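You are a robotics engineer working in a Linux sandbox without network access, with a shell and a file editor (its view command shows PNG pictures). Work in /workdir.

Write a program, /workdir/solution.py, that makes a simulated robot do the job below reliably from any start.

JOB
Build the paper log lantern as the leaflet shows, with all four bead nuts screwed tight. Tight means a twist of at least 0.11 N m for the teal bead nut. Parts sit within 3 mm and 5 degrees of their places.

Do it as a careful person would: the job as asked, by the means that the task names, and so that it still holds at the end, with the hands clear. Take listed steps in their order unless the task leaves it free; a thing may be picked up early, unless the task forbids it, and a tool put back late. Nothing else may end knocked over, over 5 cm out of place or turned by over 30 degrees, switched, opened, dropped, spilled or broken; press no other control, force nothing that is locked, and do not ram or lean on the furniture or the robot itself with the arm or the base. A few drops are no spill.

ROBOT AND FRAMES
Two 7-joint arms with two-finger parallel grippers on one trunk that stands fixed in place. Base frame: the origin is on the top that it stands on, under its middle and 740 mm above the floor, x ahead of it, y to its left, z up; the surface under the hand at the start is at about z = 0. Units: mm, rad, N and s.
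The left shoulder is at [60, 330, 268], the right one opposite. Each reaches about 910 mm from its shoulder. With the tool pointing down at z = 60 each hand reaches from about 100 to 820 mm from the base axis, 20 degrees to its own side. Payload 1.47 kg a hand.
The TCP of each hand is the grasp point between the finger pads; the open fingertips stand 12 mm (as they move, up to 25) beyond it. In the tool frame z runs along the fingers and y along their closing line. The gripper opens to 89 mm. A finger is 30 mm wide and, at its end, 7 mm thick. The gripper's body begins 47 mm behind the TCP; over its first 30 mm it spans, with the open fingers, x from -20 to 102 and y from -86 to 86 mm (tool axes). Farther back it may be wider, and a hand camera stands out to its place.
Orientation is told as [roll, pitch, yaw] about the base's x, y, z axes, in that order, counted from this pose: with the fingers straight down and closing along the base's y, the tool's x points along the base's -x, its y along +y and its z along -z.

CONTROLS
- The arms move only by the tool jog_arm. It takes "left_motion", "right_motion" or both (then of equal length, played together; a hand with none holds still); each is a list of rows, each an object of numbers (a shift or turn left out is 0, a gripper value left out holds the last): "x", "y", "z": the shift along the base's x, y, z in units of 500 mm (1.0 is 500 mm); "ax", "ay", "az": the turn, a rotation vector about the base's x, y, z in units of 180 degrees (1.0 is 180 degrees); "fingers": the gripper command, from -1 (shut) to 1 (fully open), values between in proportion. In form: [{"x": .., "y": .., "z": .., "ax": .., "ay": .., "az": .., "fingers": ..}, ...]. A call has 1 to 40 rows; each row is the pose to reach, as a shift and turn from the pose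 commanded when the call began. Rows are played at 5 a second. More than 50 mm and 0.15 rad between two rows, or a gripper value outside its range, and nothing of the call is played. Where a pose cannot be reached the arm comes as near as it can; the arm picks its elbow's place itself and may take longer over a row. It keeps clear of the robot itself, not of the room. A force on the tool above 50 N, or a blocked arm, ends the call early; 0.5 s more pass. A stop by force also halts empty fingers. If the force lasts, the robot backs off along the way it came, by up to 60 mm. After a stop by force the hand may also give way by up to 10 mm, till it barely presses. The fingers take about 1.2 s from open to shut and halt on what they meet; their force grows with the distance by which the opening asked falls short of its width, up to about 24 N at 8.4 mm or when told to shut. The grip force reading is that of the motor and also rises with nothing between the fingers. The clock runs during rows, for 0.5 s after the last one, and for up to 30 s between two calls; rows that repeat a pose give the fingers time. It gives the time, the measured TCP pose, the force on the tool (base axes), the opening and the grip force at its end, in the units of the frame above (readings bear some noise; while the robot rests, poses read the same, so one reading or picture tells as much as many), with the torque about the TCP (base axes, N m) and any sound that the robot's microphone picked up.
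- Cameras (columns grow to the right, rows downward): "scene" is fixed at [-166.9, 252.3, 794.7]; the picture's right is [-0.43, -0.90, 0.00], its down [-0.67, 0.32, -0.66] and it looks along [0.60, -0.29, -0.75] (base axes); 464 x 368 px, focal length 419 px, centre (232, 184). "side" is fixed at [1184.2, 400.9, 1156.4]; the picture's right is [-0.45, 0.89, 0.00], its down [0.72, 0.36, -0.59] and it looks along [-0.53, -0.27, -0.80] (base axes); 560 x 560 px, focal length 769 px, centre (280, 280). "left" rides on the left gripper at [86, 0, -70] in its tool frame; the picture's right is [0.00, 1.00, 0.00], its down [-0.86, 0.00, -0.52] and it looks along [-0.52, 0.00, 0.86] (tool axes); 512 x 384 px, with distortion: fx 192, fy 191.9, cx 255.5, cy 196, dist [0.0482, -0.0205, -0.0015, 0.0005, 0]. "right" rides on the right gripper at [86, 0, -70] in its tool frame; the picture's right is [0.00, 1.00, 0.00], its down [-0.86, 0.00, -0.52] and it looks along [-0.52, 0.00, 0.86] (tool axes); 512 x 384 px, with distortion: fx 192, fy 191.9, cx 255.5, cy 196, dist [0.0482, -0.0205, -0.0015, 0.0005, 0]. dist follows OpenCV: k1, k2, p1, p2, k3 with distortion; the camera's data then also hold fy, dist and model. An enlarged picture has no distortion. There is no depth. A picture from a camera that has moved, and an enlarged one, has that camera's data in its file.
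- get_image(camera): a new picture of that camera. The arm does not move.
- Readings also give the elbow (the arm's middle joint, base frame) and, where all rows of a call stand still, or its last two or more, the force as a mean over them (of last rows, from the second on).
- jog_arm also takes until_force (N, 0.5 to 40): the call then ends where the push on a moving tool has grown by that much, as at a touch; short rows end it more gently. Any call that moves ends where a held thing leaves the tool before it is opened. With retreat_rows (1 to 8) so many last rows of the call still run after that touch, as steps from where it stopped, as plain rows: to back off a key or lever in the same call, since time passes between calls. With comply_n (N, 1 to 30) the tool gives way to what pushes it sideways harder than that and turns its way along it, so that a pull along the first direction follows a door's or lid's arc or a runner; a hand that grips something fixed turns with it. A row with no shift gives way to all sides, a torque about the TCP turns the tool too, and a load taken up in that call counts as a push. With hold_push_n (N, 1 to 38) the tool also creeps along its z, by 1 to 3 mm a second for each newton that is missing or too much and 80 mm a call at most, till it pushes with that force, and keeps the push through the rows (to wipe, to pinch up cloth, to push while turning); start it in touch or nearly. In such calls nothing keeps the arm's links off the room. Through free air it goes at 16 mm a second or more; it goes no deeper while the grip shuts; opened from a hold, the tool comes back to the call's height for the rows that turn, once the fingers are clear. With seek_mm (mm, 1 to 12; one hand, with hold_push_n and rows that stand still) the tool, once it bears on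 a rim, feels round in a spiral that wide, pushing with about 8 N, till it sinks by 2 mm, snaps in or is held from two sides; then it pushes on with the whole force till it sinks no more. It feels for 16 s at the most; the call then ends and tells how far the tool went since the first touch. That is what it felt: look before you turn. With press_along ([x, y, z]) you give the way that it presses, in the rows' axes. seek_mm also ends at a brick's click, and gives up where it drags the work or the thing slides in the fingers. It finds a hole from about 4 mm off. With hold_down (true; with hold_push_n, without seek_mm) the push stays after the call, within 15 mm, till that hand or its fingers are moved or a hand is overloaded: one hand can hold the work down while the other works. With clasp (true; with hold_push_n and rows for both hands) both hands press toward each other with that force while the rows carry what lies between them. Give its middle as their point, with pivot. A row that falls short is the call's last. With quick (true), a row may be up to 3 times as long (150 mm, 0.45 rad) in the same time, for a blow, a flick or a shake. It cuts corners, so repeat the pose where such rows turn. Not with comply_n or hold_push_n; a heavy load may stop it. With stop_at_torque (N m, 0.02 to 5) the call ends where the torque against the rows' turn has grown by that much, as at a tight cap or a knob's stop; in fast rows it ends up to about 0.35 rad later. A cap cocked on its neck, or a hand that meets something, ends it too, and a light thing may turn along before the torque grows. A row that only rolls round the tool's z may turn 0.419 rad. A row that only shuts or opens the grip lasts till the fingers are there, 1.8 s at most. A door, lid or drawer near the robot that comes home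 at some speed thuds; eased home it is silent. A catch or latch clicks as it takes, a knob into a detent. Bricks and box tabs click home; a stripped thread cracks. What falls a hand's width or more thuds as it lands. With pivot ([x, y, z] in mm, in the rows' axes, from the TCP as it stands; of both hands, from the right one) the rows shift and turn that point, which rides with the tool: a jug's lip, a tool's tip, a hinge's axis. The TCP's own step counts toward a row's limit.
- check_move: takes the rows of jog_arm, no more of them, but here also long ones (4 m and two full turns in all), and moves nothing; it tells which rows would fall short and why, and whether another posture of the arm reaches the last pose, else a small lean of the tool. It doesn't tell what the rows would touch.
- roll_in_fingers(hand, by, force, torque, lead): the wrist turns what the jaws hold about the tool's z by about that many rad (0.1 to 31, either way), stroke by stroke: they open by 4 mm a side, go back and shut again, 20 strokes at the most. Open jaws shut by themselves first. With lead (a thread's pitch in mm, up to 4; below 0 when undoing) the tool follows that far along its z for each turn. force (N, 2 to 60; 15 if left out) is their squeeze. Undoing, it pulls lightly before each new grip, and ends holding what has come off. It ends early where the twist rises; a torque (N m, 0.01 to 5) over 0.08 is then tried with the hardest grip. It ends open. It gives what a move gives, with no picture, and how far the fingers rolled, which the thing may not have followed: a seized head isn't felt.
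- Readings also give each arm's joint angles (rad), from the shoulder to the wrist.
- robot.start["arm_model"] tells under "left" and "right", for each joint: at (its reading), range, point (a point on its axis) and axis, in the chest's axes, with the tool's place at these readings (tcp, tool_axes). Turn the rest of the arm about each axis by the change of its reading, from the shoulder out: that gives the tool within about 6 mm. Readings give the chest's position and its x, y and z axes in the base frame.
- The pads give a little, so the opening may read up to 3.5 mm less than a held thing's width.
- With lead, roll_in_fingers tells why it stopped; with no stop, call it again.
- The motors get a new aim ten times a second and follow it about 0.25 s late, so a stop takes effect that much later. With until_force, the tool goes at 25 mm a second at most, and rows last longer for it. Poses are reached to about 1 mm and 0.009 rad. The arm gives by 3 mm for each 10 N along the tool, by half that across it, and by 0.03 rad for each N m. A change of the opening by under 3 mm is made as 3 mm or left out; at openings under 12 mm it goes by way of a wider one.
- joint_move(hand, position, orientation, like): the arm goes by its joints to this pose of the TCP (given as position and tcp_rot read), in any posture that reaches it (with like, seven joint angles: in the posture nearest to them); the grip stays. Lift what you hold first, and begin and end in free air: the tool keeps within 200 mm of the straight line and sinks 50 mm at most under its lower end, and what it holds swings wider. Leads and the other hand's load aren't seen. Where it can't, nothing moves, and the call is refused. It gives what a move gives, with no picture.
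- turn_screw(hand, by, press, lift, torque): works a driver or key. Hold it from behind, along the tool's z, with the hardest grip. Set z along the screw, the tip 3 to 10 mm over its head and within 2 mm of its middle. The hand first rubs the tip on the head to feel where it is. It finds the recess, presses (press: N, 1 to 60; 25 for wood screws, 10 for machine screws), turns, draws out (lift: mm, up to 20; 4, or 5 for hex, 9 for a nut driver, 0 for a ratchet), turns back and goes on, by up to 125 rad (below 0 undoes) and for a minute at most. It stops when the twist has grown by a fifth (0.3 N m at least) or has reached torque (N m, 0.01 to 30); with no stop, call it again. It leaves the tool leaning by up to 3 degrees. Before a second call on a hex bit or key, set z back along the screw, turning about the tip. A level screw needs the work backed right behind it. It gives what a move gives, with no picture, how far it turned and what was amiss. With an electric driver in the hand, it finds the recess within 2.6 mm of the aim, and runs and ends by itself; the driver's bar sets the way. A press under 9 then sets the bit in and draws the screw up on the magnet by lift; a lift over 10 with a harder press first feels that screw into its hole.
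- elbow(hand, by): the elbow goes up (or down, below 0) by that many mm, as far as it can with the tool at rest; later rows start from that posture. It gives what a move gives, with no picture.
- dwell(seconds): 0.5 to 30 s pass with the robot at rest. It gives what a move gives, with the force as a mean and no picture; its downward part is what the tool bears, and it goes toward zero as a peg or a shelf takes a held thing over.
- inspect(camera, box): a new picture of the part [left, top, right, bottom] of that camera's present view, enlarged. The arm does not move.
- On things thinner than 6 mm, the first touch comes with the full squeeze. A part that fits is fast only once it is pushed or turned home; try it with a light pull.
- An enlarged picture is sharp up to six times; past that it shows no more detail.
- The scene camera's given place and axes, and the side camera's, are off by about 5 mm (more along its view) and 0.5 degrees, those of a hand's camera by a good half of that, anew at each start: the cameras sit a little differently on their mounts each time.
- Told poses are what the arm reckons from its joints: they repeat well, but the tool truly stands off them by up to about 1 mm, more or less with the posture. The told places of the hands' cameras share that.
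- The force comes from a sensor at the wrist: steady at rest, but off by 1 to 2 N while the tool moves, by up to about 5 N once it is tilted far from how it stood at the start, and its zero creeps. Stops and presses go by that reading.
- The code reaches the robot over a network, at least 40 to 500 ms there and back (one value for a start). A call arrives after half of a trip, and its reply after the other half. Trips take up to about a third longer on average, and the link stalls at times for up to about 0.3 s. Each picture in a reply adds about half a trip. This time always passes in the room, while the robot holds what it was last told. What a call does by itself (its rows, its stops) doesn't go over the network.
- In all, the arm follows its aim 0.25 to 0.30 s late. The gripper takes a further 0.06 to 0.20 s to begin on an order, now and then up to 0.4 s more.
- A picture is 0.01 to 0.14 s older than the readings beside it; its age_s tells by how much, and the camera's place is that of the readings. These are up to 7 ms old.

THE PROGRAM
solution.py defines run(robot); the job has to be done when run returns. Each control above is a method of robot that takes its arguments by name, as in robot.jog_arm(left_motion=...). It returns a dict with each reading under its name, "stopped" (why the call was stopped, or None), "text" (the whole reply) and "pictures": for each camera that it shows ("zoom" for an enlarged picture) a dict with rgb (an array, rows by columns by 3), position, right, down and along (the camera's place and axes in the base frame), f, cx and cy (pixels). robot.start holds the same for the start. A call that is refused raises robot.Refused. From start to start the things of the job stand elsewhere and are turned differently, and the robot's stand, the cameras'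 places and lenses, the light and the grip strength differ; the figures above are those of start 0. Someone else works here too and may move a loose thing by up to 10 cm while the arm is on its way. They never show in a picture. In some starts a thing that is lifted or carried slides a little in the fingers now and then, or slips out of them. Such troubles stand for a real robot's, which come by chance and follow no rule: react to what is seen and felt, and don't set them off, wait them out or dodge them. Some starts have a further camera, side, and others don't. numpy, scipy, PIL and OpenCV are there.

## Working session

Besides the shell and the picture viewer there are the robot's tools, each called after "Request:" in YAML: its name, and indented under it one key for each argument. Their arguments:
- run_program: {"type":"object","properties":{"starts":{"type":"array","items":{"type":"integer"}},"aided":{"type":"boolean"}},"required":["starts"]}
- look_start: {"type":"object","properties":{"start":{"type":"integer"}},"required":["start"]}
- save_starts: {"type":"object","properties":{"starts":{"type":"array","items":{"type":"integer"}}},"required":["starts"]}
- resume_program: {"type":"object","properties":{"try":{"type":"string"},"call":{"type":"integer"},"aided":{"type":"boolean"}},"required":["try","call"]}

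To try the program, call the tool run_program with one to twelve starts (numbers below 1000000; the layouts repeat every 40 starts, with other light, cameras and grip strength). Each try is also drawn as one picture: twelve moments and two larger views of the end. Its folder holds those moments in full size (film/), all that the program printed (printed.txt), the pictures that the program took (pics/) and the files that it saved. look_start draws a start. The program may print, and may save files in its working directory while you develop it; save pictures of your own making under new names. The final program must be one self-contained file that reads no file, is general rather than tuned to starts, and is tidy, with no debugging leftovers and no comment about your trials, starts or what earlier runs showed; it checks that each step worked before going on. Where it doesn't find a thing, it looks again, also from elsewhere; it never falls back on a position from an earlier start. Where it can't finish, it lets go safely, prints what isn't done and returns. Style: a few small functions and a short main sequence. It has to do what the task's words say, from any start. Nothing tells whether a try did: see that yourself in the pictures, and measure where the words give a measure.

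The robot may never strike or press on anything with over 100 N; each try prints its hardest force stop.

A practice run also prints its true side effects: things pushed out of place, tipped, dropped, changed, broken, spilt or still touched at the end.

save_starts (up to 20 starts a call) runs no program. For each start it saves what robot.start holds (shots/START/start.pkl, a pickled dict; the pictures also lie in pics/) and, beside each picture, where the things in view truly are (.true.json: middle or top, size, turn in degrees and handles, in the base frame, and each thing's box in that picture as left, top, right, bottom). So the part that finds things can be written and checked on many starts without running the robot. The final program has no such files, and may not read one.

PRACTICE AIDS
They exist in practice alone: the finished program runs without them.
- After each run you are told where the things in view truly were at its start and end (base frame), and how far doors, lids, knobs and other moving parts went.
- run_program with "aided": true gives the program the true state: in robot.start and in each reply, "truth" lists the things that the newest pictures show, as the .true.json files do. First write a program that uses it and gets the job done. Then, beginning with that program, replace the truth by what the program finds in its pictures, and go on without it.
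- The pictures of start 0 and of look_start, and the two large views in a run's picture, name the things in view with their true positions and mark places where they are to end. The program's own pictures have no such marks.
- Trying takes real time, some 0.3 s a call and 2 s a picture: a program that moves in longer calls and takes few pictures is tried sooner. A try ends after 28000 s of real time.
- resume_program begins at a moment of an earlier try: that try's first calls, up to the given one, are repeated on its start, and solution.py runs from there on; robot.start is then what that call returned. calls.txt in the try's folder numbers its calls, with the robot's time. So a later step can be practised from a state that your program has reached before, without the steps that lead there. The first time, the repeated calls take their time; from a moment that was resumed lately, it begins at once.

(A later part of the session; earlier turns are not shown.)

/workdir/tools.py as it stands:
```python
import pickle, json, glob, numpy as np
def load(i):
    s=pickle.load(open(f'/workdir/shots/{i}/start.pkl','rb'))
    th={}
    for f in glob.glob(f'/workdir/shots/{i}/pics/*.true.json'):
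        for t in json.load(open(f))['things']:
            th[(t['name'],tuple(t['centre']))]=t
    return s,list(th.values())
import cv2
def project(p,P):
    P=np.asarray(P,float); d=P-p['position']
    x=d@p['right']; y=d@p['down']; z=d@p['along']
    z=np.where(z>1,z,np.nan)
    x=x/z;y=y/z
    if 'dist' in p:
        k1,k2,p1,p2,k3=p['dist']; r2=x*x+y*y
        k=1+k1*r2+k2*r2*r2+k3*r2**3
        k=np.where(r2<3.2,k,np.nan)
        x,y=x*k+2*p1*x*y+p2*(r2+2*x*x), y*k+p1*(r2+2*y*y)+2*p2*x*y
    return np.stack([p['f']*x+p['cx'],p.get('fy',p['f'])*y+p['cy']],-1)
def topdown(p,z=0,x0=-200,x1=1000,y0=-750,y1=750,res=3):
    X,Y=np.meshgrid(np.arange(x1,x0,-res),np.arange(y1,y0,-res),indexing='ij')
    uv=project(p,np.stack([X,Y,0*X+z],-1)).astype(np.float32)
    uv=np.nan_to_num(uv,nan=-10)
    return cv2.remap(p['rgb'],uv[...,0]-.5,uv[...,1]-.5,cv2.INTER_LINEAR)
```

```bash
cd /workdir; cat >> tools.py <<'E'
from PIL import Image
def loadpic(f):
    p={k:(np.array(v) if isinstance(v,list) else v) for k,v in json.load(open(f[:-4]+'.json')).items()}
    p['rgb']=np.array(Image.open(f).convert('RGB')); return p
def ray(p,uv):
    uv=np.asarray(uv,float)
    x=(uv[...,0]-p['cx'])/p['f']; y=(uv[...,1]-p['cy'])/p.get('fy',p['f'])
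    if 'dist' in p:
        q=cv2.undistortPoints(np.stack([x,y],-1).reshape(-1,1,2),np.eye(3),np.array(p['dist'],float)).reshape(uv.shape); x,y=q[...,0],q[...,1]
    return x[...,None]*p['right']+y[...,None]*p['down']+p['along']
def onplane(p,uv,z=0):
    d=ray(p,uv); return p['position']+d*((z-p['position'][2])/d[...,2])[...,None]
def montage(fs,out,n=3,size=None):
    ims=[Image.open(f).convert('RGB') if isinstance(f,str) else Image.fromarray(f) for f in fs]
    if size: ims=[im.resize((size,int(size*im.size[1]/im.size[0])),Image.LANCZOS) for im in ims]
    w=max(i.size[0] for i in ims); h=max(i.size[1] for i in ims)
    M=Image.new('RGB',(w*min(n,len(ims)),h*((len(ims)+n-1)//n)))
    for i,im in enumerate(ims): M.paste(im,((i%n)*w,(i//n)*h))
    M.save(out)
E
python3 - <<'E'
from tools import *
s,_=load(37); P=s['pictures']['side']
# corners of the leaflet in the side picture
TL,TR,BR,BL=(116,67),(305,-28),(342,110),(176,197)
src=np.float32([[0,0],[1500,0],[1500,1150],[0,1150]])
H=cv2.getPerspectiveTransform(src,np.float32([TL,TR,BR,BL]))
U,V=np.meshgrid(np.arange(-50,1600),np.arange(-50,1200))
uv=cv2.perspectiveTransform(np.stack([U,V],-1).astype(np.float32),H)
out=np.zeros(U.shape+(3,),np.uint8)
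for f in sorted(glob.glob('runs/004_start37/pics/*zoom.png')):
    p=loadpic(f)
    u=(uv[...,0]-P['cx'])/P['f']*p['f']+p['cx']; v=(uv[...,1]-P['cy'])/P['f']*p['f']+p['cy']
    m=(u>1)&(v>1)&(u<558)&(v<558)
    out[m]=cv2.remap(p['rgb'],u.astype(np.float32),v.astype(np.float32),cv2.INTER_CUBIC)[m]
Image.fromarray(out).save('pics/leaflet.png')
E
```

```text
(no output)
```

View /workdir/pics/leaflet.png

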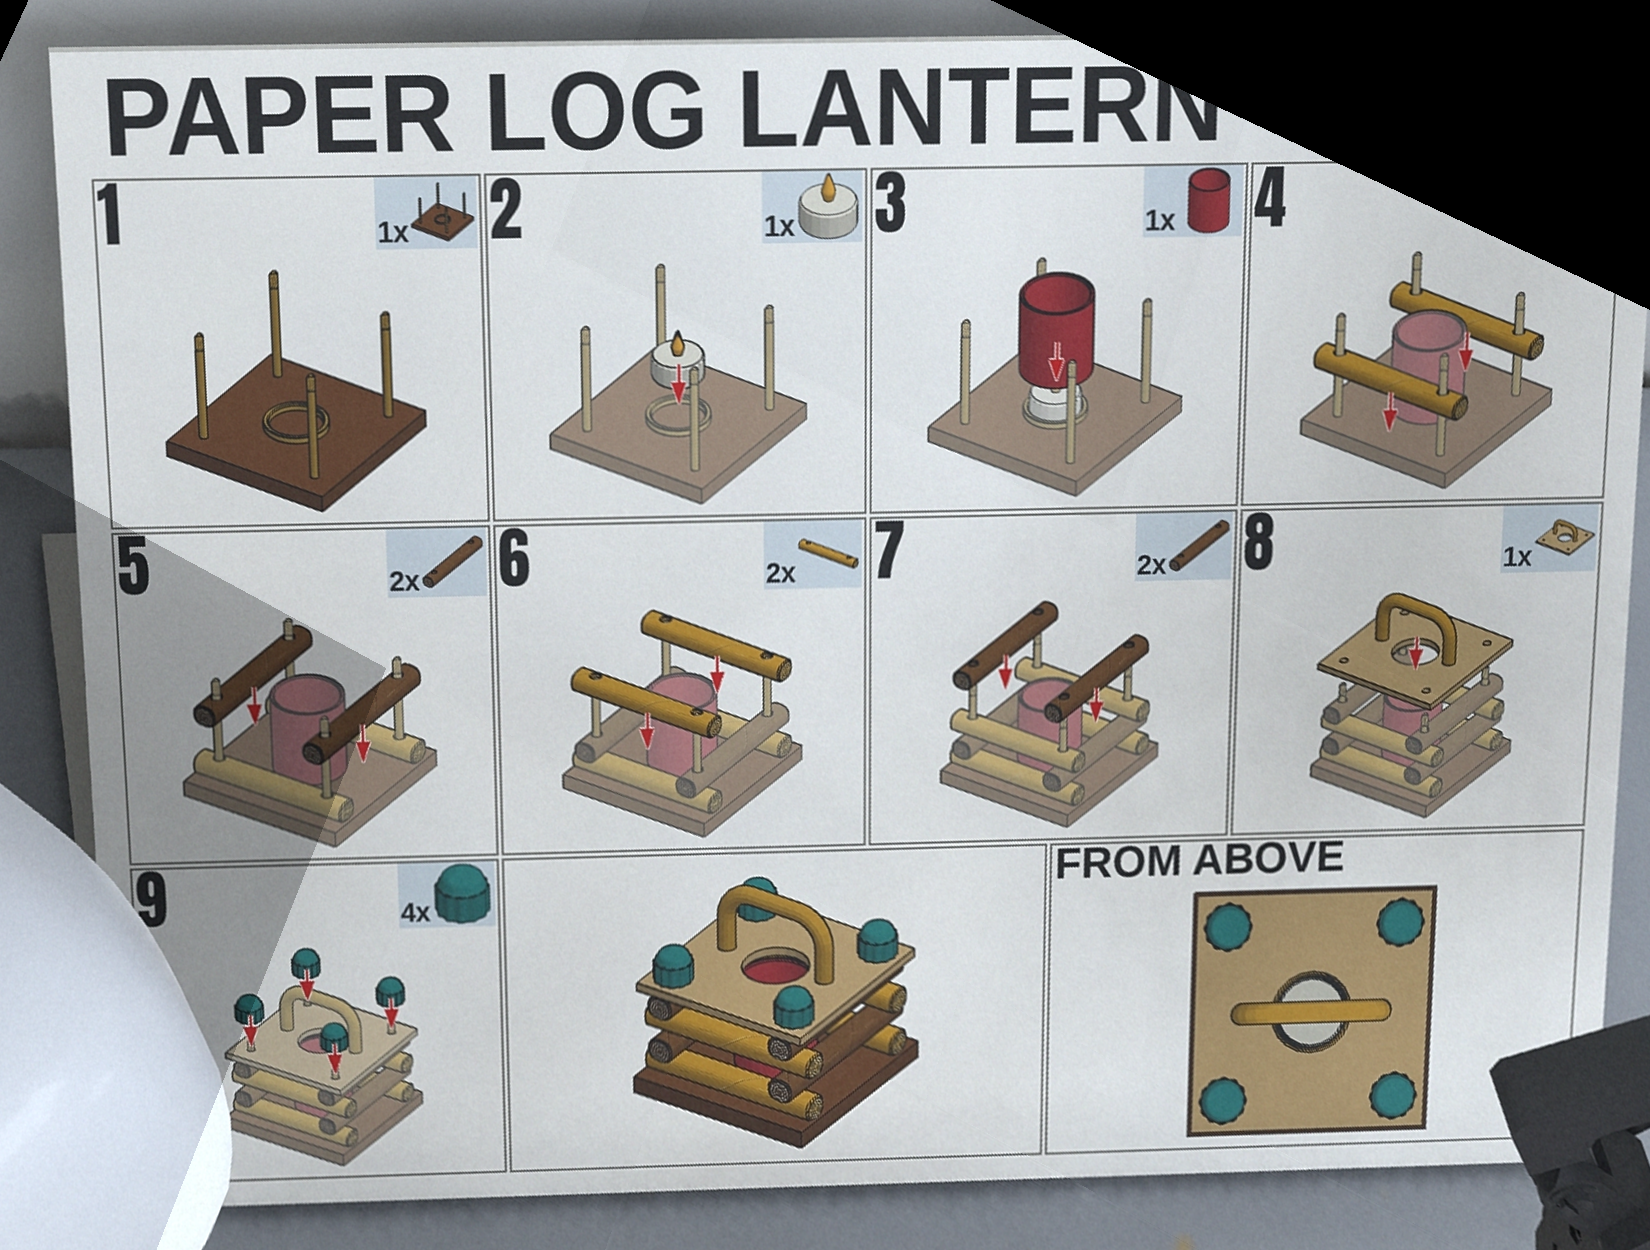

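```bash
cd /workdir; python3 - <<'E'
from tools import *
for i in range(40):
    s,th=load(i)
    out=[]
    for t in th:
        c=np.array(t['centre'][:2]); dl=np.hypot(*(c-[60,330])); dr=np.hypot(*(c-[60,-330])); dm=np.hypot(*c)
        n=t['name'].split()[0] if 'lantern' not in t['name'] else t['name'].split()[1]
        if n=='base': b=f'base L{dl:.0f} R{dr:.0f} M{dm:.0f}'
        elif min(dl,dr)>700: out.append(f'FAR {n} {min(dl,dr):.0f}')
        elif min(dl,dr)<220: out.append(f'near {n} L{dl:.0f} R{dr:.0f}')
        elif dm<170: out.append(f'mast {n} {c}')
    print(i,b,'|','; '.join(out))
E
cat > solution.py <<'E'
import numpy as np, time, os
from scipy.spatial.transform import Rotation as Rot
R0=np.diag([-1.,1,-1])
def rot(yaw=0,pitch=0,roll=0): return Rot.from_euler('xyz',np.radians([roll,pitch,yaw])).as_matrix()@R0
class A:
    def __init__(s,robot,name):
        s.robot=robot;s.name=name;s.take(robot.start); s.cp,s.cR=s.p.copy(),s.R.copy()
    def take(s,r):
        s.p=np.array(r[s.name+'_position']); s.R=Rot.from_euler('xyz',r[s.name+'_tcp_rot']).as_matrix()@R0; s.r=r
    def go(s,p,R=None,fingers=None,step=40,**kw):
        R=s.cR if R is None else R
        d=np.array(p,float)-s.cp; w=Rot.from_matrix(R@s.cR.T).as_rotvec()
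        n=int(max(1,np.ceil(np.linalg.norm(d)/step),np.ceil(np.linalg.norm(w)/.13)))
        rows=[dict(zip(('x','y','z','ax','ay','az'),map(float,np.r_[d/500,w/np.pi]*k/n))) for k in range(1,n+1)]
        if fingers is not None:
            for r in rows: r['fingers']=fingers
        t=time.time()
        r=s.robot.jog_arm(**{s.name+'_motion':rows},**kw); s.take(r); s.cp,s.cR=np.array(p,float),R
        print('go',s.name,p,n,'real',round(time.time()-t,2),'t',r['time_s'],r['stopped'],s.p,r[s.name+'_tcp_rot'],r[s.name+'_joint angles'],list(r['pictures']))
        return r
def run(robot):
    L=A(robot,'left');R=A(robot,'right')
    r=L.go([436,95,180]); print(r['text']); print({k:v for k,v in r.items() if k not in('pictures','truth','text')})
    t=time.time();r=robot.get_image(camera='left');print(time.time()-t,r['text'],r.keys())
    t=time.time();robot.inspect(camera='left',box=[156,90,356,240]);print(time.time()-t)
    L.go([500,95,125])
    robot.get_image(camera='left')
    L.go([600,28,70],rot(-86))
    robot.get_image(camera='left')
    robot.inspect(camera='left',box=[156,110,356,260])
    L.go([600,28,170],rot(0))
    L.go([690,-74,70],rot(0))
    robot.get_image(camera='left')
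    robot.inspect(camera='left',box=[156,110,356,260])
    L.go([510,-139,150],rot(0))
    robot.get_image(camera='left')
    robot.inspect(camera='left',box=[156,110,356,260])
    r=robot.check_move(left_motion=[dict(x=.8,y=.5)]); print(r)
    r=robot.check_move(left_motion=[dict(x=-.8,y=.25)]); print(r)
    r=robot.check_move(left_motion=[dict(az=.25*k) for k in range(1,7)]); print(r)
    r=robot.check_move(left_motion=[dict(az=-.25*k) for k in range(1,7)]); print(r)
    r=robot.check_move(left_motion=[dict(z=.1)]); print(r)
E
```

```text
0 base L443 R567 M446 | FAR gold 767; mast brown [142. -10.]; near teal L455 R210
1 base L203 R625 M366 | near gold L193 R763; near gold L201 R830; mast brown [73. 91.]
2 base L641 R239 M396 | near battery L519 R145; near gold L708 R106; near gold L562 R121
3 base L493 R529 M451 | FAR gold 755; near brown L534 R196; mast teal [134. -66.]
4 base L483 R523 M440 | FAR battery 820; FAR gold 709; near brown L460 R209; FAR gold 769; mast teal [168. -14.]
5 base L274 R586 M365 | near brown L122 R538; mast brown [111. 110.]; mast brown [156. -42.]; mast teal [ 60. -64.]
6 base L498 R570 M481 | FAR battery 764; near red L603 R119; near brown L206 R468; near teal L602 R218
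7 base L184 R740 M454 | near brown L148 R512; mast teal [103.  -3.]
8 base L525 R278 M311 | near brown L726 R180; near brown L782 R195; mast teal [138.  52.]
9 base L268 R652 M418 | mast red [122. -53.]; near brown L203 R753; near brown L176 R485
10 base L475 R569 M466 | mast red [112. -49.]; FAR gold 724; FAR gold 796
11 base L479 R264 M253 | near brown L581 R205; near brown L623 R177; near gold L178 R482; near brown L794 R172; near teal L155 R533; near teal L680 R132
12 base L390 R595 M435 | mast brown [109. -46.]
13 base L397 R538 M397 | near brown L538 R177; FAR teal 710; mast teal [51. 88.]; near teal L193 R481
14 base L511 R633 M530 | mast red [105. -17.]; FAR gold 843; FAR gold 729; FAR gold 724; near brown L466 R195; mast teal [88. 70.]
15 base L425 R552 M424 | FAR battery 736; FAR gold 721; FAR gold 736; near brown L475 R193
16 base L442 R591 M462 | FAR battery 832; FAR gold 700; near brown L201 R479; near brown L450 R216
17 base L446 R605 M474 | near red L491 R170; FAR gold 771; near brown L550 R219; mast teal [106.  32.]
18 base L219 R602 M352 | near brown L174 R520; near brown L179 R485; mast brown [96. 38.]; mast brown [  92. -105.]; near teal L215 R451
19 base L443 R602 M470 | FAR gold 804; near brown L195 R566; FAR teal 707; mast teal [90. 77.]
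20 base L438 R586 M457 | FAR battery 784; near brown L545 R210; FAR gold 724; FAR gold 785; mast brown [128. -47.]; FAR teal 719
21 base L180 R626 M356 | mast brown [141.  15.]; mast brown [ 86. -80.]; near teal L184 R476; near teal L509 R174
22 base L497 R555 M470 | near brown L205 R512; FAR gold 763; mast brown [ 81. -15.]; FAR teal 785; mast teal [160.  23.]
23 base L179 R616 M347 | near gold L142 R745; near brown L178 R496
24 base L487 R628 M513 | FAR gold 795; FAR gold 725; near brown L520 R215; mast brown [114.  80.]; FAR teal 702; FAR teal 730
25 base L493 R529 M451 | near brown L532 R159; FAR gold 743; FAR gold 715; near brown L219 R469; FAR teal 724; mast teal [139. -72.]
26 base L245 R491 M252 | near gold L141 R645; near gold L193 R825
27 base L493 R520 M444 | mast red [ 93. -24.]; FAR gold 764; FAR gold 751; near brown L544 R183
28 base L493 R529 M451 | near brown L204 R458; FAR gold 705; mast brown [ 119. -102.]; FAR teal 785; mast teal [ 95. -41.]
29 base L486 R648 M526 | near red L462 R204; FAR gold 785; FAR gold 829
30 base L514 R537 M469 | FAR battery 820; mast brown [103.  36.]; FAR gold 768; FAR teal 767
31 base L380 R326 M186 | near brown L510 R198; near gold L219 R499; near gold L125 R566; near brown L632 R137; near teal L691 R161
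32 base L485 R676 M544 | FAR gold 799; FAR gold 706; mast brown [101.  34.]; FAR gold 703; near brown L480 R186
33 base L174 R685 M407 | near brown L197 R497; near brown L195 R469; mast brown [61. 60.]; mast teal [ 91. -59.]
34 base L514 R538 M469 | FAR battery 722; near brown L521 R189; FAR gold 803; mast brown [129. -77.]
35 base L496 R548 M465 | mast red [113. -60.]; FAR gold 776; FAR gold 718; mast brown [119.  76.]; FAR teal 719
36 base L448 R605 M475 | near brown L522 R148; FAR gold 814; near brown L207 R543
37 base L237 R625 M381 | near gold L167 R773
38 base L643 R246 M400 | mast battery [125. 102.]; near gold L532 R178
39 base L468 R536 M439 | FAR gold 761; near brown L220 R452; FAR teal 751; FAR teal 703; mast teal [146.  -9.]; near teal L563 R211
```

Request:
run_program:
  starts: [0]

```text
start 0: the program ran to its end; ended at 20 s after 20 calls; force stops 0; side effects: none; picture: runs/005_start0/film.png
truly, at the start (base frame, mm): lantern base middle [436.0, 95.0, 48.0], turned -93.0 degrees; battery tea light middle [690.0, -94.0, 18.0], turned -56.0 degrees; red card shade middle [376.0, -111.0, 30.0], turned -133.0 degrees; gold paper log middle [564.0, 28.0, 8.0], turned -86.0 degrees; gold paper log middle [629.0, 29.0, 8.0], turned -91.0 degrees; brown paper log middle [330.0, 27.0, 8.0], turned -89.0 degrees; brown paper log middle [262.0, 27.0, 8.0], turned -63.0 degrees; gold paper log middle [686.0, 80.0, 8.0], turned -92.0 degrees; gold paper log middle [800.0, 130.0, 8.0], turned 32.0 degrees; brown paper log middle [286.0, -117.0, 8.0], turned -117.0 degrees; brown paper log middle [142.0, -10.0, 8.0], turned 153.0 degrees; lantern top frame middle [510.0, -139.0, 30.0], turned -76.0 degrees; teal bead nut middle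 [631.0, -76.0, 11.0], turned -13.0 degrees; teal bead nut middle [638.0, 140.0, 11.0], turned 149.0 degrees; teal bead nut middle [376.0, 204.0, 11.0], turned 128.0 degrees; teal bead nut middle [98.0, -123.0, 11.0], turned 178.0 degrees
truly, at the end (base frame, mm): lantern base middle [436.0, 95.0, 48.0], turned -93.0 degrees; battery tea light middle [690.0, -94.0, 18.0], turned -56.0 degrees; red card shade middle [376.0, -111.0, 30.0], turned -133.0 degrees; gold paper log middle [564.0, 28.0, 8.0], turned -86.0 degrees; gold paper log middle [629.0, 29.0, 8.0], turned -91.0 degrees; brown paper log middle [330.0, 27.0, 8.0], turned -89.0 degrees; brown paper log middle [262.0, 27.0, 8.0], turned -63.0 degrees; gold paper log middle [686.0, 80.0, 8.0], turned -92.0 degrees; gold paper log middle [800.0, 130.0, 8.0], turned 32.0 degrees; brown paper log middle [286.0, -117.0, 8.0], turned -117.0 degrees; brown paper log middle [142.0, -10.0, 8.0], turned 153.0 degrees; lantern top frame middle [510.0, -139.0, 30.0], turned -76.0 degrees; teal bead nut middle [631.0, -76.0, 11.0], turned -13.0 degrees; teal bead nut middle [638.0, 140.0, 11.0], turned 149.0 degrees; teal bead nut middle [376.0, 204.0, 11.0], turned 128.0 degrees; teal bead nut middle [98.0, -123.0, 11.0], turned 178.0 degrees
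1, 0.1], 'right_moment': [0.01, 0.01, -0.01], 'right_grip_width': 88.7, 'right_finger_force': 0.0, 'right_joint angles': [0.368, -0.548, 0.063, 2.152, 0.033, 1.536, -2.721], 'right_elbow': [-42.2, -366.0, 545.0], "left joints allow a turn about the tool's z of": [0.349, -5.585], 'chest position': [-0.1, -0.1, 268.2], 'chest axes': [[1.0, 0.0, 0.0], [0.0, 1.0, 0.0], [0.0, 0.0, 1.0]]}
0.737307071685791 taken dict_keys(['stopped', 'text', 'taken', 'pictures'])
0.6488711833953857
go left [500, 95, 125] 3 real 0.91 t 3.7 None [500.8  95.1 125.1] [0.0, 0.002, 0.0] [0.955, 0.253, -0.487, 2.072, 0.157, 0.853, -2.765] []
go left [600, 28, 70] 12 real 1.92 t 7.9 None [573.2  44.1  84.4] [0.005, -0.002, -1.113] [-0.41, 1.614, 1.768, 1.614, -1.611, 1.77, -3.058] []
go left [600, 28, 170] 12 real 1.85 t 12.7 None [572.9  44.7 183.6] [0.004, -0.005, 0.389] [-0.353, 1.463, 1.888, 1.501, -1.485, 1.895, -1.573] []
go left [690, -74, 70] 5 real 1.07 t 14.8 None [662.9 -57.2  83.9] [0.007, -0.002, 0.387] [0.293, 1.501, 1.695, 0.536, -1.646, 1.7, -1.927] []
go left [510, -139, 150] 6 real 1.26 t 17.7 None [ 483.1 -122.1  163.7] [0.005, -0.004, 0.388] [0.049, 1.461, 1.831, 1.353, -1.518, 1.854, -1.332] []
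{'stopped': None, 'text': 'left hand would fall short: row 1 (row 1: the arm is stretched; short by 229.0 mm and 0.0 rad; no clear posture reaches the last pose from here)', 'left hand would fall short': 'row 1 (row 1: the arm is stretched; short by 229.0 mm and 0.0 rad; no clear posture reaches the last pose from here)', 'pictures': {}}
{'stopped': None, 'text': 'left hand would fall short: row 1 (row 1: the arm would meet the other arm; short by 317.0 mm and 0.0 rad; another posture of the arm reaches the last pose)', 'left hand would fall short': 'row 1 (row 1: the arm would meet the other arm; short by 317.0 mm and 0.0 rad; another posture of the arm reaches the last pose)', 'pictures': {}}
{'stopped': None, 'text': 'every row is in reach', 'every row is in reach': '', 'pictures': {}}
{'stopped': None, 'text': 'left hand would fall short: row 3, 4, 5, 6 (row 3: joint 7 at its end (1 is at the shoulder); short by 1.0 mm and 0.628 rad; another posture of the arm reaches the last pose)', 'left hand would fall short': 'row 3, 4, 5, 6 (row 3: joint 7 at its end (1 is at the shoulder); short by 1.0 mm and 0.628 rad; another posture of the arm reaches the last pose)', 'pictures': {}}
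{'stopped': None, 'text': 'every row is in reach', 'every row is in reach': '', 'pictures': {}}
```

```bash
cd /workdir; head -c 2500 runs/005_start0/printed.txt; ls runs/005_start0/pics; python3 -c "
from tools import *
montage(sorted(glob.glob('runs/005_start0/pics/00[1-9]*.png')),'pics/m.png',3)"
```

```text
go left [436, 95, 180] 4 real 0.83 t 1.5 None [436.2  95.3 179.8] [0.002, 0.004, 0.001] [1.047, -0.031, -0.487, 2.217, -0.019, 0.956, -2.569] []
time_s: 1.5
left_position: [436.2, 95.3, 179.8]
left_tcp_rot: [0.002, 0.004, 0.001]
left_contact_force: [0.0, 0.1, 0.0]
left_moment: [-0.01, -0.01, 0.0]
left_grip_width: 88.7
left_finger_force: 0.1
left_joint angles: [1.047, -0.031, -0.487, 2.217, -0.019, 0.956, -2.569]
left_elbow: [100.0, 309.8, 561.8]
right_position: [341.3, -191.7, 364.2]
right_tcp_rot: [0.0, 0.0, 0.0]
right_contact_force: [0.0, -0.1, 0.1]
right_moment: [0.01, 0.01, -0.01]
right_grip_width: 88.7
right_finger_force: 0.0
right_joint angles: [0.368, -0.548, 0.063, 2.152, 0.033, 1.536, -2.721]
right_elbow: [-42.2, -366.0, 545.0]
left joints allow a turn about the tool's z of: [0.349, -5.585]
chest position: [-0.1, -0.1, 268.2]
chest axes: [[1.0, 0.0, 0.0], [0.0, 1.0, 0.0], [0.0, 0.0, 1.0]]
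{'stopped': None, 'time_s': 1.5, 'left_position': [436.2, 95.3, 179.8], 'left_tcp_rot': [0.002, 0.004, 0.001], 'left_contact_force': [0.0, 0.1, 0.0], 'left_moment': [-0.01, -0.01, 0.0], 'left_grip_width': 88.7, 'left_finger_force': 0.1, 'left_joint angles': [1.047, -0.031, -0.487, 2.217, -0.019, 0.956, -2.569], 'left_elbow': [100.0, 309.8, 561.8], 'right_position': [341.3, -191.7, 364.2], 'right_tcp_rot': [0.0, 0.0, 0.0], 'right_contact_force': [0.0, -0.1, 0.1], 'right_moment': [0.01, 0.01, -0.01], 'right_grip_width': 88.7, 'right_finger_force': 0.0, 'right_joint angles': [0.368, -0.548, 0.063, 2.152, 0.033, 1.536, -2.721], 'right_elbow': [-42.2, -366.0, 545.0], "left joints allow a turn about the tool's z of": [0.349, -5.585], 'chest position': [-0.1, -0.1, 268.2], 'chest axes': [[1.0, 0.0, 0.0], [0.0, 1.0, 0.0], [0.0, 0.0, 1.0]]}
0.737307071685791 taken dict_keys(['stopped', 'text', 'taken', 'pictures'])
0.6488711833953857
go left [500, 95, 125] 3 real 0.91 t 3.7 None [500.8  95.1 125.1] [0.0, 0.002, 0.0] [0.955, 0.253, -0.487, 2.072, 0.157, 0.853, -2.765] []
go left [600, 28, 70] 12 real 1.92 t 7.9 None [573.2  44.1  84.4] [0.005, -0.002, -1.113] [-0.41, 1.614, 1.768, 1.614, -1.611, 1.77, -3.058] []
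go left [600, 28, 170] 12 real 1.85 t 12.7 None [572.9  44.7 183.6] [0.004, -0.005, 0.389] [-0.353, 1.463, 1.888, 1.501, -1.485, 1.895, -1.573] []
go left [690, -74, 70] 5 real 1.07 t 14.8 None [662.9 -57.2  83.9] [0.007, -0.002, 0.387] [0.293, 1.501, 1.695, 0.536, -1.646, 1.7, -1.927] []
go left [510, -139, 150] 6 real 1.26 t 17.7 None [ 483.1 -122.1  163.7] [0.00000_left.json
000_left.png
000_right.json
000_right.png
000_scene.json
000_scene.png
000_side.json
000_side.png
002_left.json
002_left.png
003_zoom.json
003_zoom.png
005_left.json
005_left.png
008_left.json
008_left.png
009_zoom.json
009_zoom.png
013_left.json
013_left.png
014_zoom.json
014_zoom.png
016_left.json
016_left.png
017_zoom.json
017_zoom.png
```

View /workdir/pics/m.png

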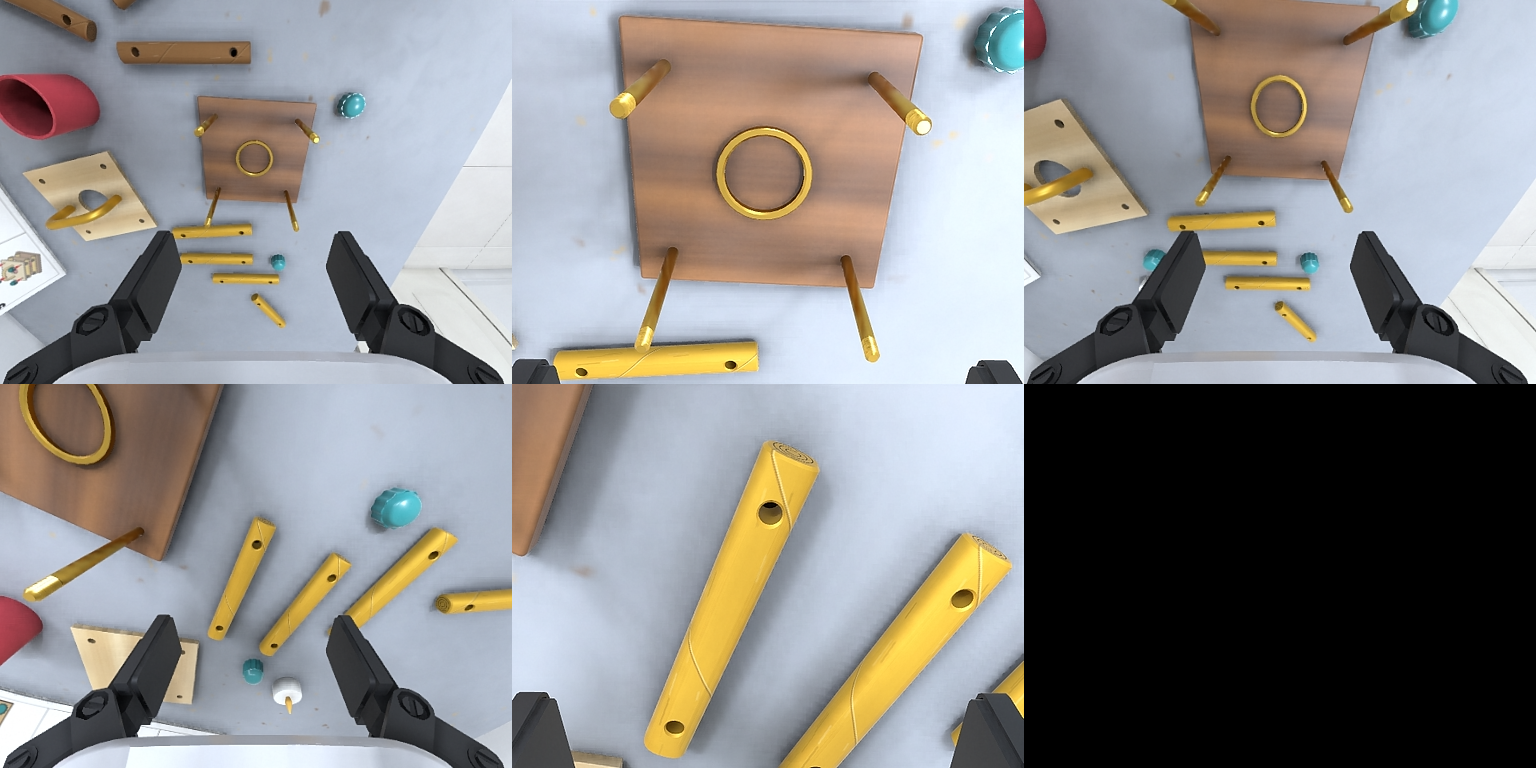

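```bash
cd /workdir; python3 -c "
from tools import *
montage(sorted(glob.glob('runs/005_start0/pics/01*.png'))+['runs/003_start0/pics/003_zoom.png','runs/003_start0/pics/004_zoom.png'],'pics/m.png',3)"
```

```text
(no output)
```

View /workdir/pics/m.png

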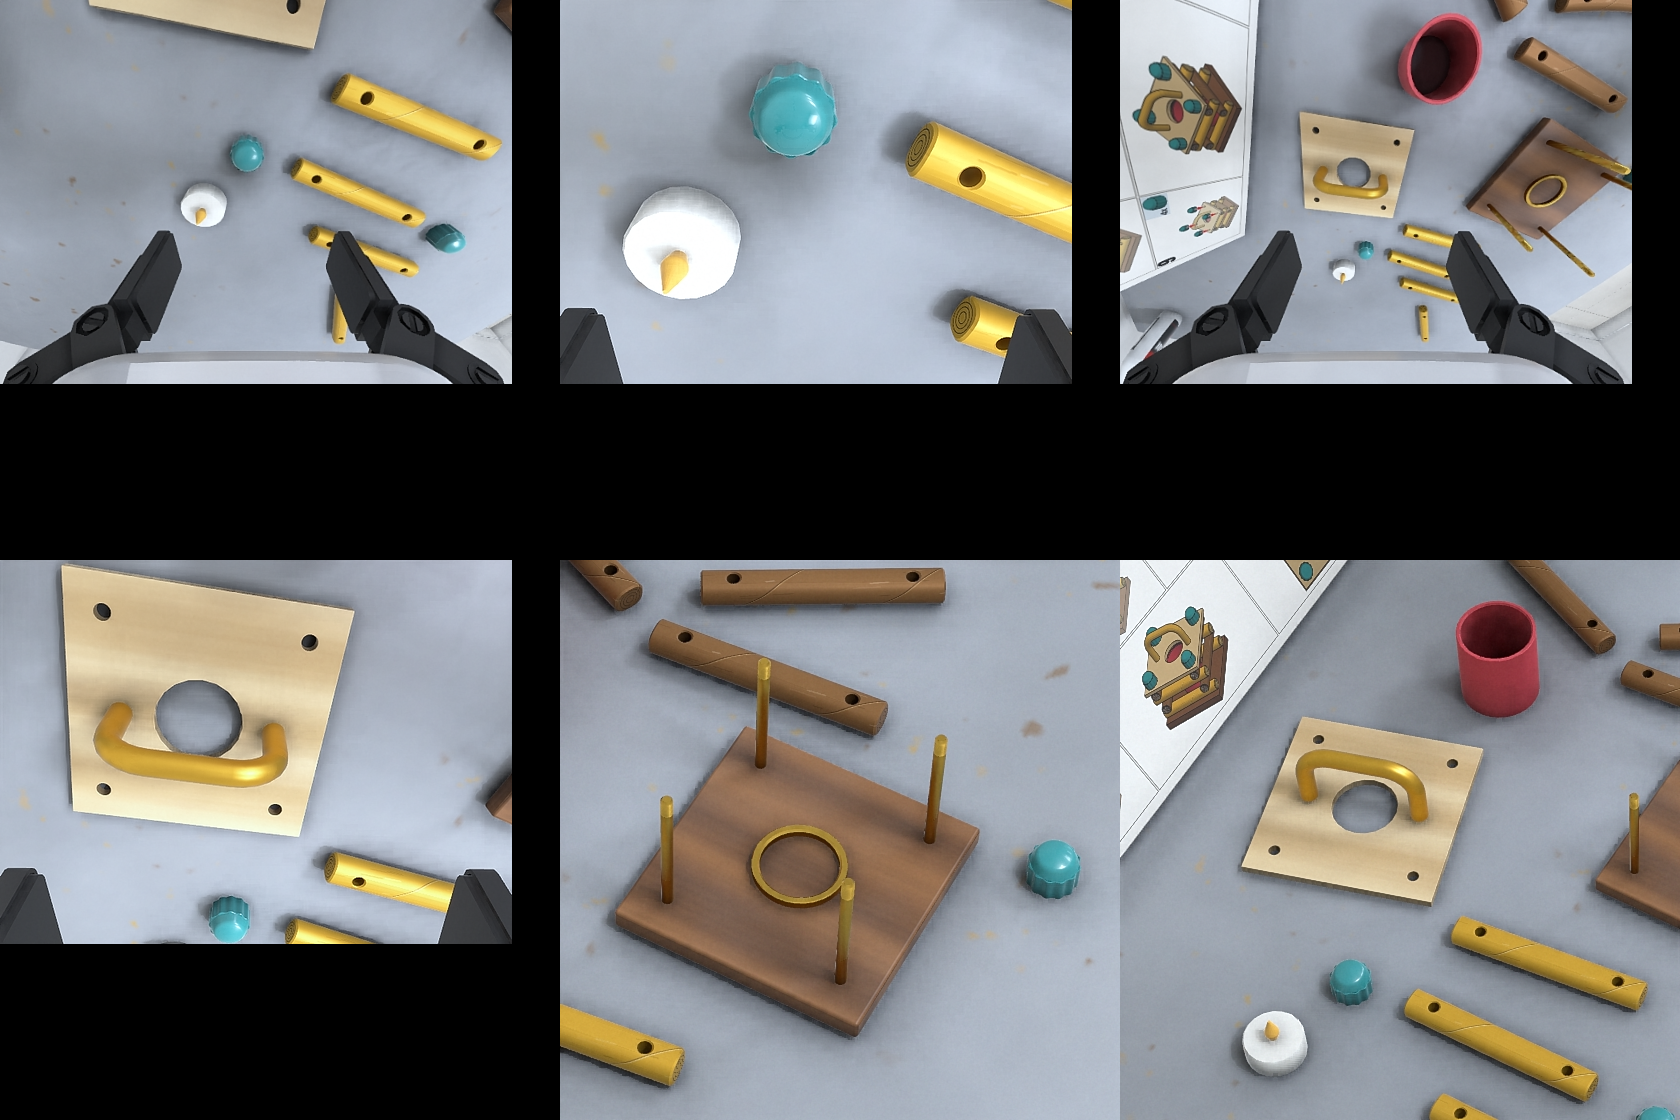

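```bash
cd /workdir; cat > kin0.py <<'E'
import numpy as np
from scipy.spatial.transform import Rotation as Rot
R0=np.diag([-1.,1,-1])
def rot(yaw=0,pitch=0,roll=0): return Rot.from_euler('xyz',np.radians([roll,pitch,yaw])).as_matrix()@R0
class Kin:
    def __init__(s,start,name):
        m=start['arm_model'][name]; c=np.array(start['chest position'])
        s.at=np.array(m['at']); s.lim=np.array(m['range']); s.P=np.array(m['point'])+c; s.A=np.array(m['axis']); s.A/=np.linalg.norm(s.A,axis=1)[:,None]
        s.tcp=np.array(m['tcp'])+c; s.R=np.array(m['tool_axes']).T
    def fk(s,q):
        R=np.eye(3);t=np.zeros(3);P=[];A=[]
        for i in range(7):
            P.append(R@s.P[i]+t);A.append(R@s.A[i])
            r=Rot.from_rotvec(s.A[i]*(q[i]-s.at[i])).as_matrix()
            t=t+R@(s.P[i]-r@s.P[i]); R=R@r
        return R@s.tcp+t,R@s.R,np.array(P),np.array(A)
    def ik(s,p,R,q):
        q=np.array(q,float)
        for it in range(200):
            t,Q,P,A=s.fk(q)
            e=np.r_[(p-t)/300,Rot.from_matrix(R@Q.T).as_rotvec()]
            if np.linalg.norm(e)<1e-4: return q
            J=np.vstack([np.cross(A,t-P).T/300,A.T])
            dq=J.T@np.linalg.solve(J@J.T+1e-3*np.eye(6),e)
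            q=np.clip(q+dq*min(1,.3/np.abs(dq).max()),s.lim[:,0]+.05,s.lim[:,1]-.05)
        return None
E
python3 - <<'E'
from tools import *
from kin0 import *
np.set_printoptions(precision=3,suppress=True)
for i in (0,1,2):
  s,_=load(i)
  for n in ('left','right'):
    k=Kin(s,n); t,R,P,A=k.fk(np.zeros(7)); print(n,t,R.ravel());print(np.hstack([P,A]))
k=Kin(load(0)[0],'left')
for q in ([1.047, -0.031, -0.487, 2.217, -0.019, 0.956, -2.569],[0.293, 1.501, 1.695, 0.536, -1.646, 1.7, -1.927]): print(k.fk(q)[0])
E
```

```text
left [ -41.199  330.09  1150.538] [-1.  0. -0. -0. -1.  0. -0.  0.  1.]
[[  59.9    329.9    268.2      0.       0.      -1.   ]
 [  59.9    329.9    268.2     -0.       1.       0.   ]
 [  59.946  329.879  561.23     0.      -0.      -1.   ]
 [ 112.4    329.884  561.222    0.       1.      -0.   ]
 [  34.834  329.978  903.717   -0.      -0.      -1.   ]
 [  34.834  329.978  903.717    0.       1.      -0.   ]
 [ -41.151  330.    1000.738    0.      -0.      -1.   ]]
right [ -41.067 -330.026 1150.623] [-1. -0.  0.  0. -1.  0.  0.  0.  1.]
[[  59.9   -330.1    268.2      0.       0.       1.   ]
 [  59.9   -330.1    268.2      0.       1.       0.   ]
 [  59.938 -330.086  561.188    0.       0.       1.   ]
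 [ 112.381 -330.114  561.222    0.       1.      -0.   ]
 [  34.823 -330.081  903.822    0.      -0.       1.   ]
 [  34.823 -330.081  903.822    0.       1.      -0.   ]
 [ -41.093 -330.051 1000.823    0.       0.       1.   ]]
left [ -40.929  330.018 1150.347] [-1.  0. -0. -0. -1. -0. -0. -0.  1.]
[[  60.     330.     268.1      0.       0.      -1.   ]
 [  60.     330.     268.1     -0.       1.       0.   ]
 [  60.045  329.969  561.12    -0.       0.      -1.   ]
 [ 112.57   330.027  561.147   -0.       1.      -0.   ]
 [  35.149  329.953  903.627   -0.      -0.      -1.   ]
 [  35.149  329.953  903.627   -0.       1.       0.   ]
 [ -40.906  329.973 1000.546    0.       0.      -1.   ]]
right [ -41.214 -330.036 1150.406] [-1.  0. -0. -0. -1. -0. -0. -0.  1.]
[[  60.    -330.     268.1      0.       0.       1.   ]
 [  60.    -330.     268.1      0.       1.       0.   ]
 [  60.036 -329.992  561.111   -0.       0.       1.   ]
 [ 112.43  -329.999  561.099   -0.       1.      -0.   ]
 [  34.818 -330.044  903.62    -0.       0.       1.   ]
 [  34.818 -330.044  903.62    -0.       1.      -0.   ]
 [ -41.218 -329.996 1000.606   -0.      -0.       1.   ]]
left [ -40.983  330.122 1150.432] [-1. -0.  0.  0. -1.  0.  0.  0.  1.]
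[[  59.9    330.1    268.       0.       0.      -1.   ]
 [  59.9    330.1    268.      -0.       1.       0.   ]
 [  59.921  330.148  561.05    -0.      -0.      -1.   ]
 [ 112.417  330.139  561.077   -0.       1.      -0.   ]
 [  34.929  330.096  903.629   -0.      -0.      -1.   ]
 [  34.929  330.096  903.629    0.       1.       0.   ]
 [ -41.014  330.122 1000.632   -0.      -0.      -1.   ]]
right [ -41.06  -330.    1150.332] [-1. -0.  0.  0. -1.  0.  0.  0.  1.]
[[  59.9   -329.9    268.       0.       0.       1.   ]
 [  59.9   -329.9    268.      -0.       1.       0.   ]
 [  59.925 -329.955  561.004    0.       0.       1.   ]
 [ 112.445 -329.886  561.001    0.       1.      -0.   ]
 [  34.938 -329.907  903.479    0.      -0.       1.   ]
 [  34.938 -329.907  903.479   -0.       1.       0.   ]
 [ -41.081 -329.936 1000.525    0.       0.       1.   ]]
[436.432  95.674 179.924]
[662.521 -57.441  84.416]
```

```bash
cd /workdir; cat > exp_head.py <<'E'
import time
class A:
    def __init__(s,robot,name):
        s.robot=robot;s.name=name;s.take(robot.start); s.cp,s.cR=s.p.copy(),s.R.copy(); s.k=Kin(robot.start,name) if 'arm_model' in robot.start else None
    def take(s,r):
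        s.p=np.array(r[s.name+'_position']); s.R=Rot.from_euler('xyz',r[s.name+'_tcp_rot']).as_matrix()@R0; s.r=r; s.q=np.array(r[s.name+'_joint angles'])
    def say(s,w):
        r=s.r;n=s.name
        print(w,n,'t',r['time_s'],r['stopped'],s.p,r[n+'_tcp_rot'],r[n+'_joint angles'],'F',r[n+'_contact_force'],r[n+'_moment'],'w',r[n+'_grip_width'],r[n+'_finger_force'],{k:v for k,v in r.items() if not k.startswith(('left','right','chest','time','stopped','text','pict','truth'))})
    def go(s,p=None,R=None,fingers=None,step=40,hold=0,**kw):
        R=s.cR if R is None else R
        p=s.cp if p is None else np.array(p,float)
        d=p-s.cp; w=Rot.from_matrix(R@s.cR.T).as_rotvec()
        n=int(max(1,np.ceil(np.linalg.norm(d)/step),np.ceil(np.linalg.norm(w)/.13)))
        rows=[dict(zip(('x','y','z','ax','ay','az'),map(float,np.r_[d/500,w/np.pi]*min(k,n)/n))) for k in range(1,n+1+hold)]
        if fingers is not None:
            for r in rows: r['fingers']=fingers
        r=s.robot.jog_arm(**{s.name+'_motion':rows},**kw); s.take(r); s.cp,s.cR=p,R
        if r['stopped'] or np.linalg.norm(s.p-p)>4: s.cp,s.cR=s.p.copy(),s.R.copy()
        s.say(f'go {p}')
        return r
    def jm(s,p,R,seed=None):
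        p=np.array(p,float)
        q=s.k.ik(p,R,s.q if seed is None else seed)
        kw={} if q is None else dict(like=[float(v) for v in q])
        try: r=s.robot.joint_move(hand=s.name,position=p.tolist(),orientation=Rot.from_matrix(R@R0).as_euler('xyz').tolist(),**kw)
        except s.robot.Refused as e:
            print('refused',p,q,e); return None
        s.take(r); s.cp,s.cR=p,R; s.say(f'jm {p} {np.round(q,3) if q is not None else None}'); return r
def proj(p,P):
    d=np.asarray(P,float)-p['position']
    return np.array([d@p['right'],d@p['down']])/(d@p['along'])*p['f']+[p['cx'],p['cy']]
def zoom(robot,cam,p,P,h):
    u,v=proj(p,P); return robot.inspect(camera=cam,box=[float(u-h),float(v-h),float(u+h),float(v+h)])
def unit(v): return np.array(v,float)/np.linalg.norm(v)
E
cat kin0.py exp_head.py > solution.py; cat >> solution.py <<'E'
def run(robot):
    L=A(robot,'left');R=A(robot,'right')
    S=robot.start['pictures']['side']
    P=np.array([640,170,330.])
    x=unit(S['position']-P); z=unit(S['down']-x*(S['down']@x)); y=np.cross(z,x)
    L.jm(P,np.stack([x,y,z],1),[0.3,0,0,1.5,0,1,0])
    zoom(robot,'side',S,P-70*z,110)
    for f in (1,0,-.4,-.6,-1):
        L.go(fingers=f,hold=5)
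        zoom(robot,'side',S,P-30*z,80 if f>0 else 55)
    L.jm(P,np.stack([y,-x,z],1))
    zoom(robot,'side',S,P-100*z+20*y,130)
    zoom(robot,'side',S,P-40*z+40*y,75)
    L.go(fingers=1,hold=5)
    L.jm([330,150,250],rot(0),robot.start['left_joint angles'])
    for p,yaw in (([250,150,200],200),([120,170,180],250),([200,20,200],180)):
        L.jm(p,rot(yaw,-25),[1.2,-.4,0,2.2,0,1.3,0])
        robot.get_image(camera='left')
    robot.inspect(camera='scene',box=[264,200,464,368])
E
```

```text
(no output)
```

Request:
run_program:
  starts: [0]
  aided: true

```text
start 0: the program ran to its end; ended at 43 s after 24 calls; force stops 0; side effects: none; picture: runs/006_start0/film.png
truly, at the start (base frame, mm): lantern base middle [436.0, 95.0, 48.0], turned -93.0 degrees; battery tea light middle [690.0, -94.0, 18.0], turned -56.0 degrees; red card shade middle [376.0, -111.0, 30.0], turned -133.0 degrees; gold paper log middle [564.0, 28.0, 8.0], turned -86.0 degrees; gold paper log middle [629.0, 29.0, 8.0], turned -91.0 degrees; brown paper log middle [330.0, 27.0, 8.0], turned -89.0 degrees; brown paper log middle [262.0, 27.0, 8.0], turned -63.0 degrees; gold paper log middle [686.0, 80.0, 8.0], turned -92.0 degrees; gold paper log middle [800.0, 130.0, 8.0], turned 32.0 degrees; brown paper log middle [286.0, -117.0, 8.0], turned -117.0 degrees; brown paper log middle [142.0, -10.0, 8.0], turned 153.0 degrees; lantern top frame middle [510.0, -139.0, 30.0], turned -76.0 degrees; teal bead nut middle [631.0, -76.0, 11.0], turned -13.0 degrees; teal bead nut middle [638.0, 140.0, 11.0], turned 149.0 degrees; teal bead nut middle [376.0, 204.0, 11.0], turned 128.0 degrees; teal bead nut middle [98.0, -123.0, 11.0], turned 178.0 degrees
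truly, at the end (base frame, mm): lantern base middle [436.0, 95.0, 48.0], turned -93.0 degrees; battery tea light middle [690.0, -94.0, 18.0], turned -56.0 degrees; red card shade middle [376.0, -111.0, 30.0], turned -133.0 degrees; gold paper log middle [564.0, 28.0, 8.0], turned -86.0 degrees; gold paper log middle [629.0, 29.0, 8.0], turned -91.0 degrees; brown paper log middle [330.0, 27.0, 8.0], turned -89.0 degrees; brown paper log middle [262.0, 27.0, 8.0], turned -63.0 degrees; gold paper log middle [686.0, 80.0, 8.0], turned -92.0 degrees; gold paper log middle [800.0, 130.0, 8.0], turned 32.0 degrees; brown paper log middle [286.0, -117.0, 8.0], turned -117.0 degrees; brown paper log middle [142.0, -10.0, 8.0], turned 153.0 degrees; lantern top frame middle [510.0, -139.0, 30.0], turned -76.0 degrees; teal bead nut middle [631.0, -76.0, 11.0], turned -13.0 degrees; teal bead nut middle [638.0, 140.0, 11.0], turned 149.0 degrees; teal bead nut middle [376.0, 204.0, 11.0], turned 128.0 degrees; teal bead nut middle [98.0, -123.0, 11.0], turned 178.0 degrees
jm [640. 170. 330.] [ 0.246  0.058  0.216  1.968 -1.143  0.808  1.598] left t 5.4 None [640.  170.2 330. ] [-0.049, 0.948, -2.739] [0.283, 0.056, 0.178, 1.969, -1.136, 0.805, 1.593] F [0.0, -0.3, 0.1] [0.03, 0.03, -0.01] w 88.7 0.1 {}
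go [640. 170. 330.] left t 7.8 None [640.  170.1 329.8] [-0.051, 0.947, -2.74] [0.283, 0.056, 0.176, 1.969, -1.136, 0.805, 1.593] F [0.1, -0.2, 0.2] [0.02, 0.05, 0.0] w 88.7 0.1 {}
go [640. 170. 330.] left t 11.0 None [640.  170.1 329.8] [-0.051, 0.947, -2.74] [0.283, 0.056, 0.176, 1.969, -1.136, 0.805, 1.593] F [0.1, -0.3, 0.1] [0.04, 0.04, 0.01] w 44.5 0.0 {}
go [640. 170. 330.] left t 13.8 None [640.  170.1 329.7] [-0.051, 0.947, -2.74] [0.283, 0.056, 0.176, 1.969, -1.136, 0.805, 1.593] F [-0.1, -0.2, 0.2] [0.02, 0.03, -0.02] w 26.5 0.1 {}
go [640. 170. 330.] left t 16.6 None [640.  170.2 329.7] [-0.051, 0.947, -2.74] [0.283, 0.056, 0.176, 1.969, -1.136, 0.805, 1.593] F [0.1, -0.2, 0.1] [0.03, 0.03, 0.0] w 17.7 0.1 {}
go [640. 170. 330.] left t 19.4 None [640.  170.2 329.7] [-0.051, 0.947, -2.74] [0.283, 0.056, 0.176, 1.969, -1.138, 0.805, 1.593] F [0.2, -0.2, 0.2] [0.02, 0.06, 0.0] w 0.0 17.1 {}
jm [640. 170. 330.] [ 0.266  0.058  0.196  1.968 -1.141  0.807  0.026] left t 22.5 None [639.8 169.7 329.9] [-0.947, -0.03, 2.014] [0.265, 0.058, 0.197, 1.967, -1.134, 0.808, 0.021] F [0.2, -0.3, 0.0] [0.04, 0.04, 0.01] w 0.0 17.0 {}
go [640. 170. 330.] left t 26.5 None [639.8 169.8 329.7] [-0.947, -0.03, 2.014] [0.265, 0.058, 0.197, 1.967, -1.134, 0.808, 0.023] F [0.4, -0.1, 0.0] [0.03, 0.04, 0.01] w 88.7 0.1 {}
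jm [330. 150. 250.] [ 1.025 -0.556 -0.369  2.453 -0.204  1.221 -2.363] left t 30.2 None [329.6 149.7 249.8] [0.0, -0.002, 0.002] [0.995, -0.552, -0.34, 2.456, -0.188, 1.216, -2.372] F [0.3, 0.1, -0.3] [-0.02, 0.03, 0.0] w 88.7 0.0 {}
jm [250. 150. 200.] [ 0.769 -0.485 -0.262  2.571  0.224  1.325  0.816] left t 34.8 None [249.9 149.9 199.4] [-0.004, -0.436, -2.789] [0.705, -0.476, -0.202, 2.569, 0.248, 1.332, 0.796] F [0.1, 0.1, 0.1] [-0.01, 0.0, 0.01] w 88.7 0.0 {}
jm [120. 170. 180.] None left t 38.3 None [120.  170.  179.4] [-0.002, -0.44, -1.918] [1.316, -1.943, -0.688, 3.161, -0.442, 1.557, 2.595] F [0.1, 0.1, -0.1] [-0.03, 0.0, 0.0] w 88.7 0.2 {}
jm [200.  20. 200.] [ 1.005 -0.204 -0.079  2.344  0.344  1.289  0.785] left t 41.7 None [200.   19.4 200.1] [0.0, -0.435, 3.142] [0.967, -0.204, -0.042, 2.342, 0.349, 1.292, 0.782] F [0.0, 0.3, -0.2] [-0.04, 0.01, 0.03] w 88.7 0.0 {}
```

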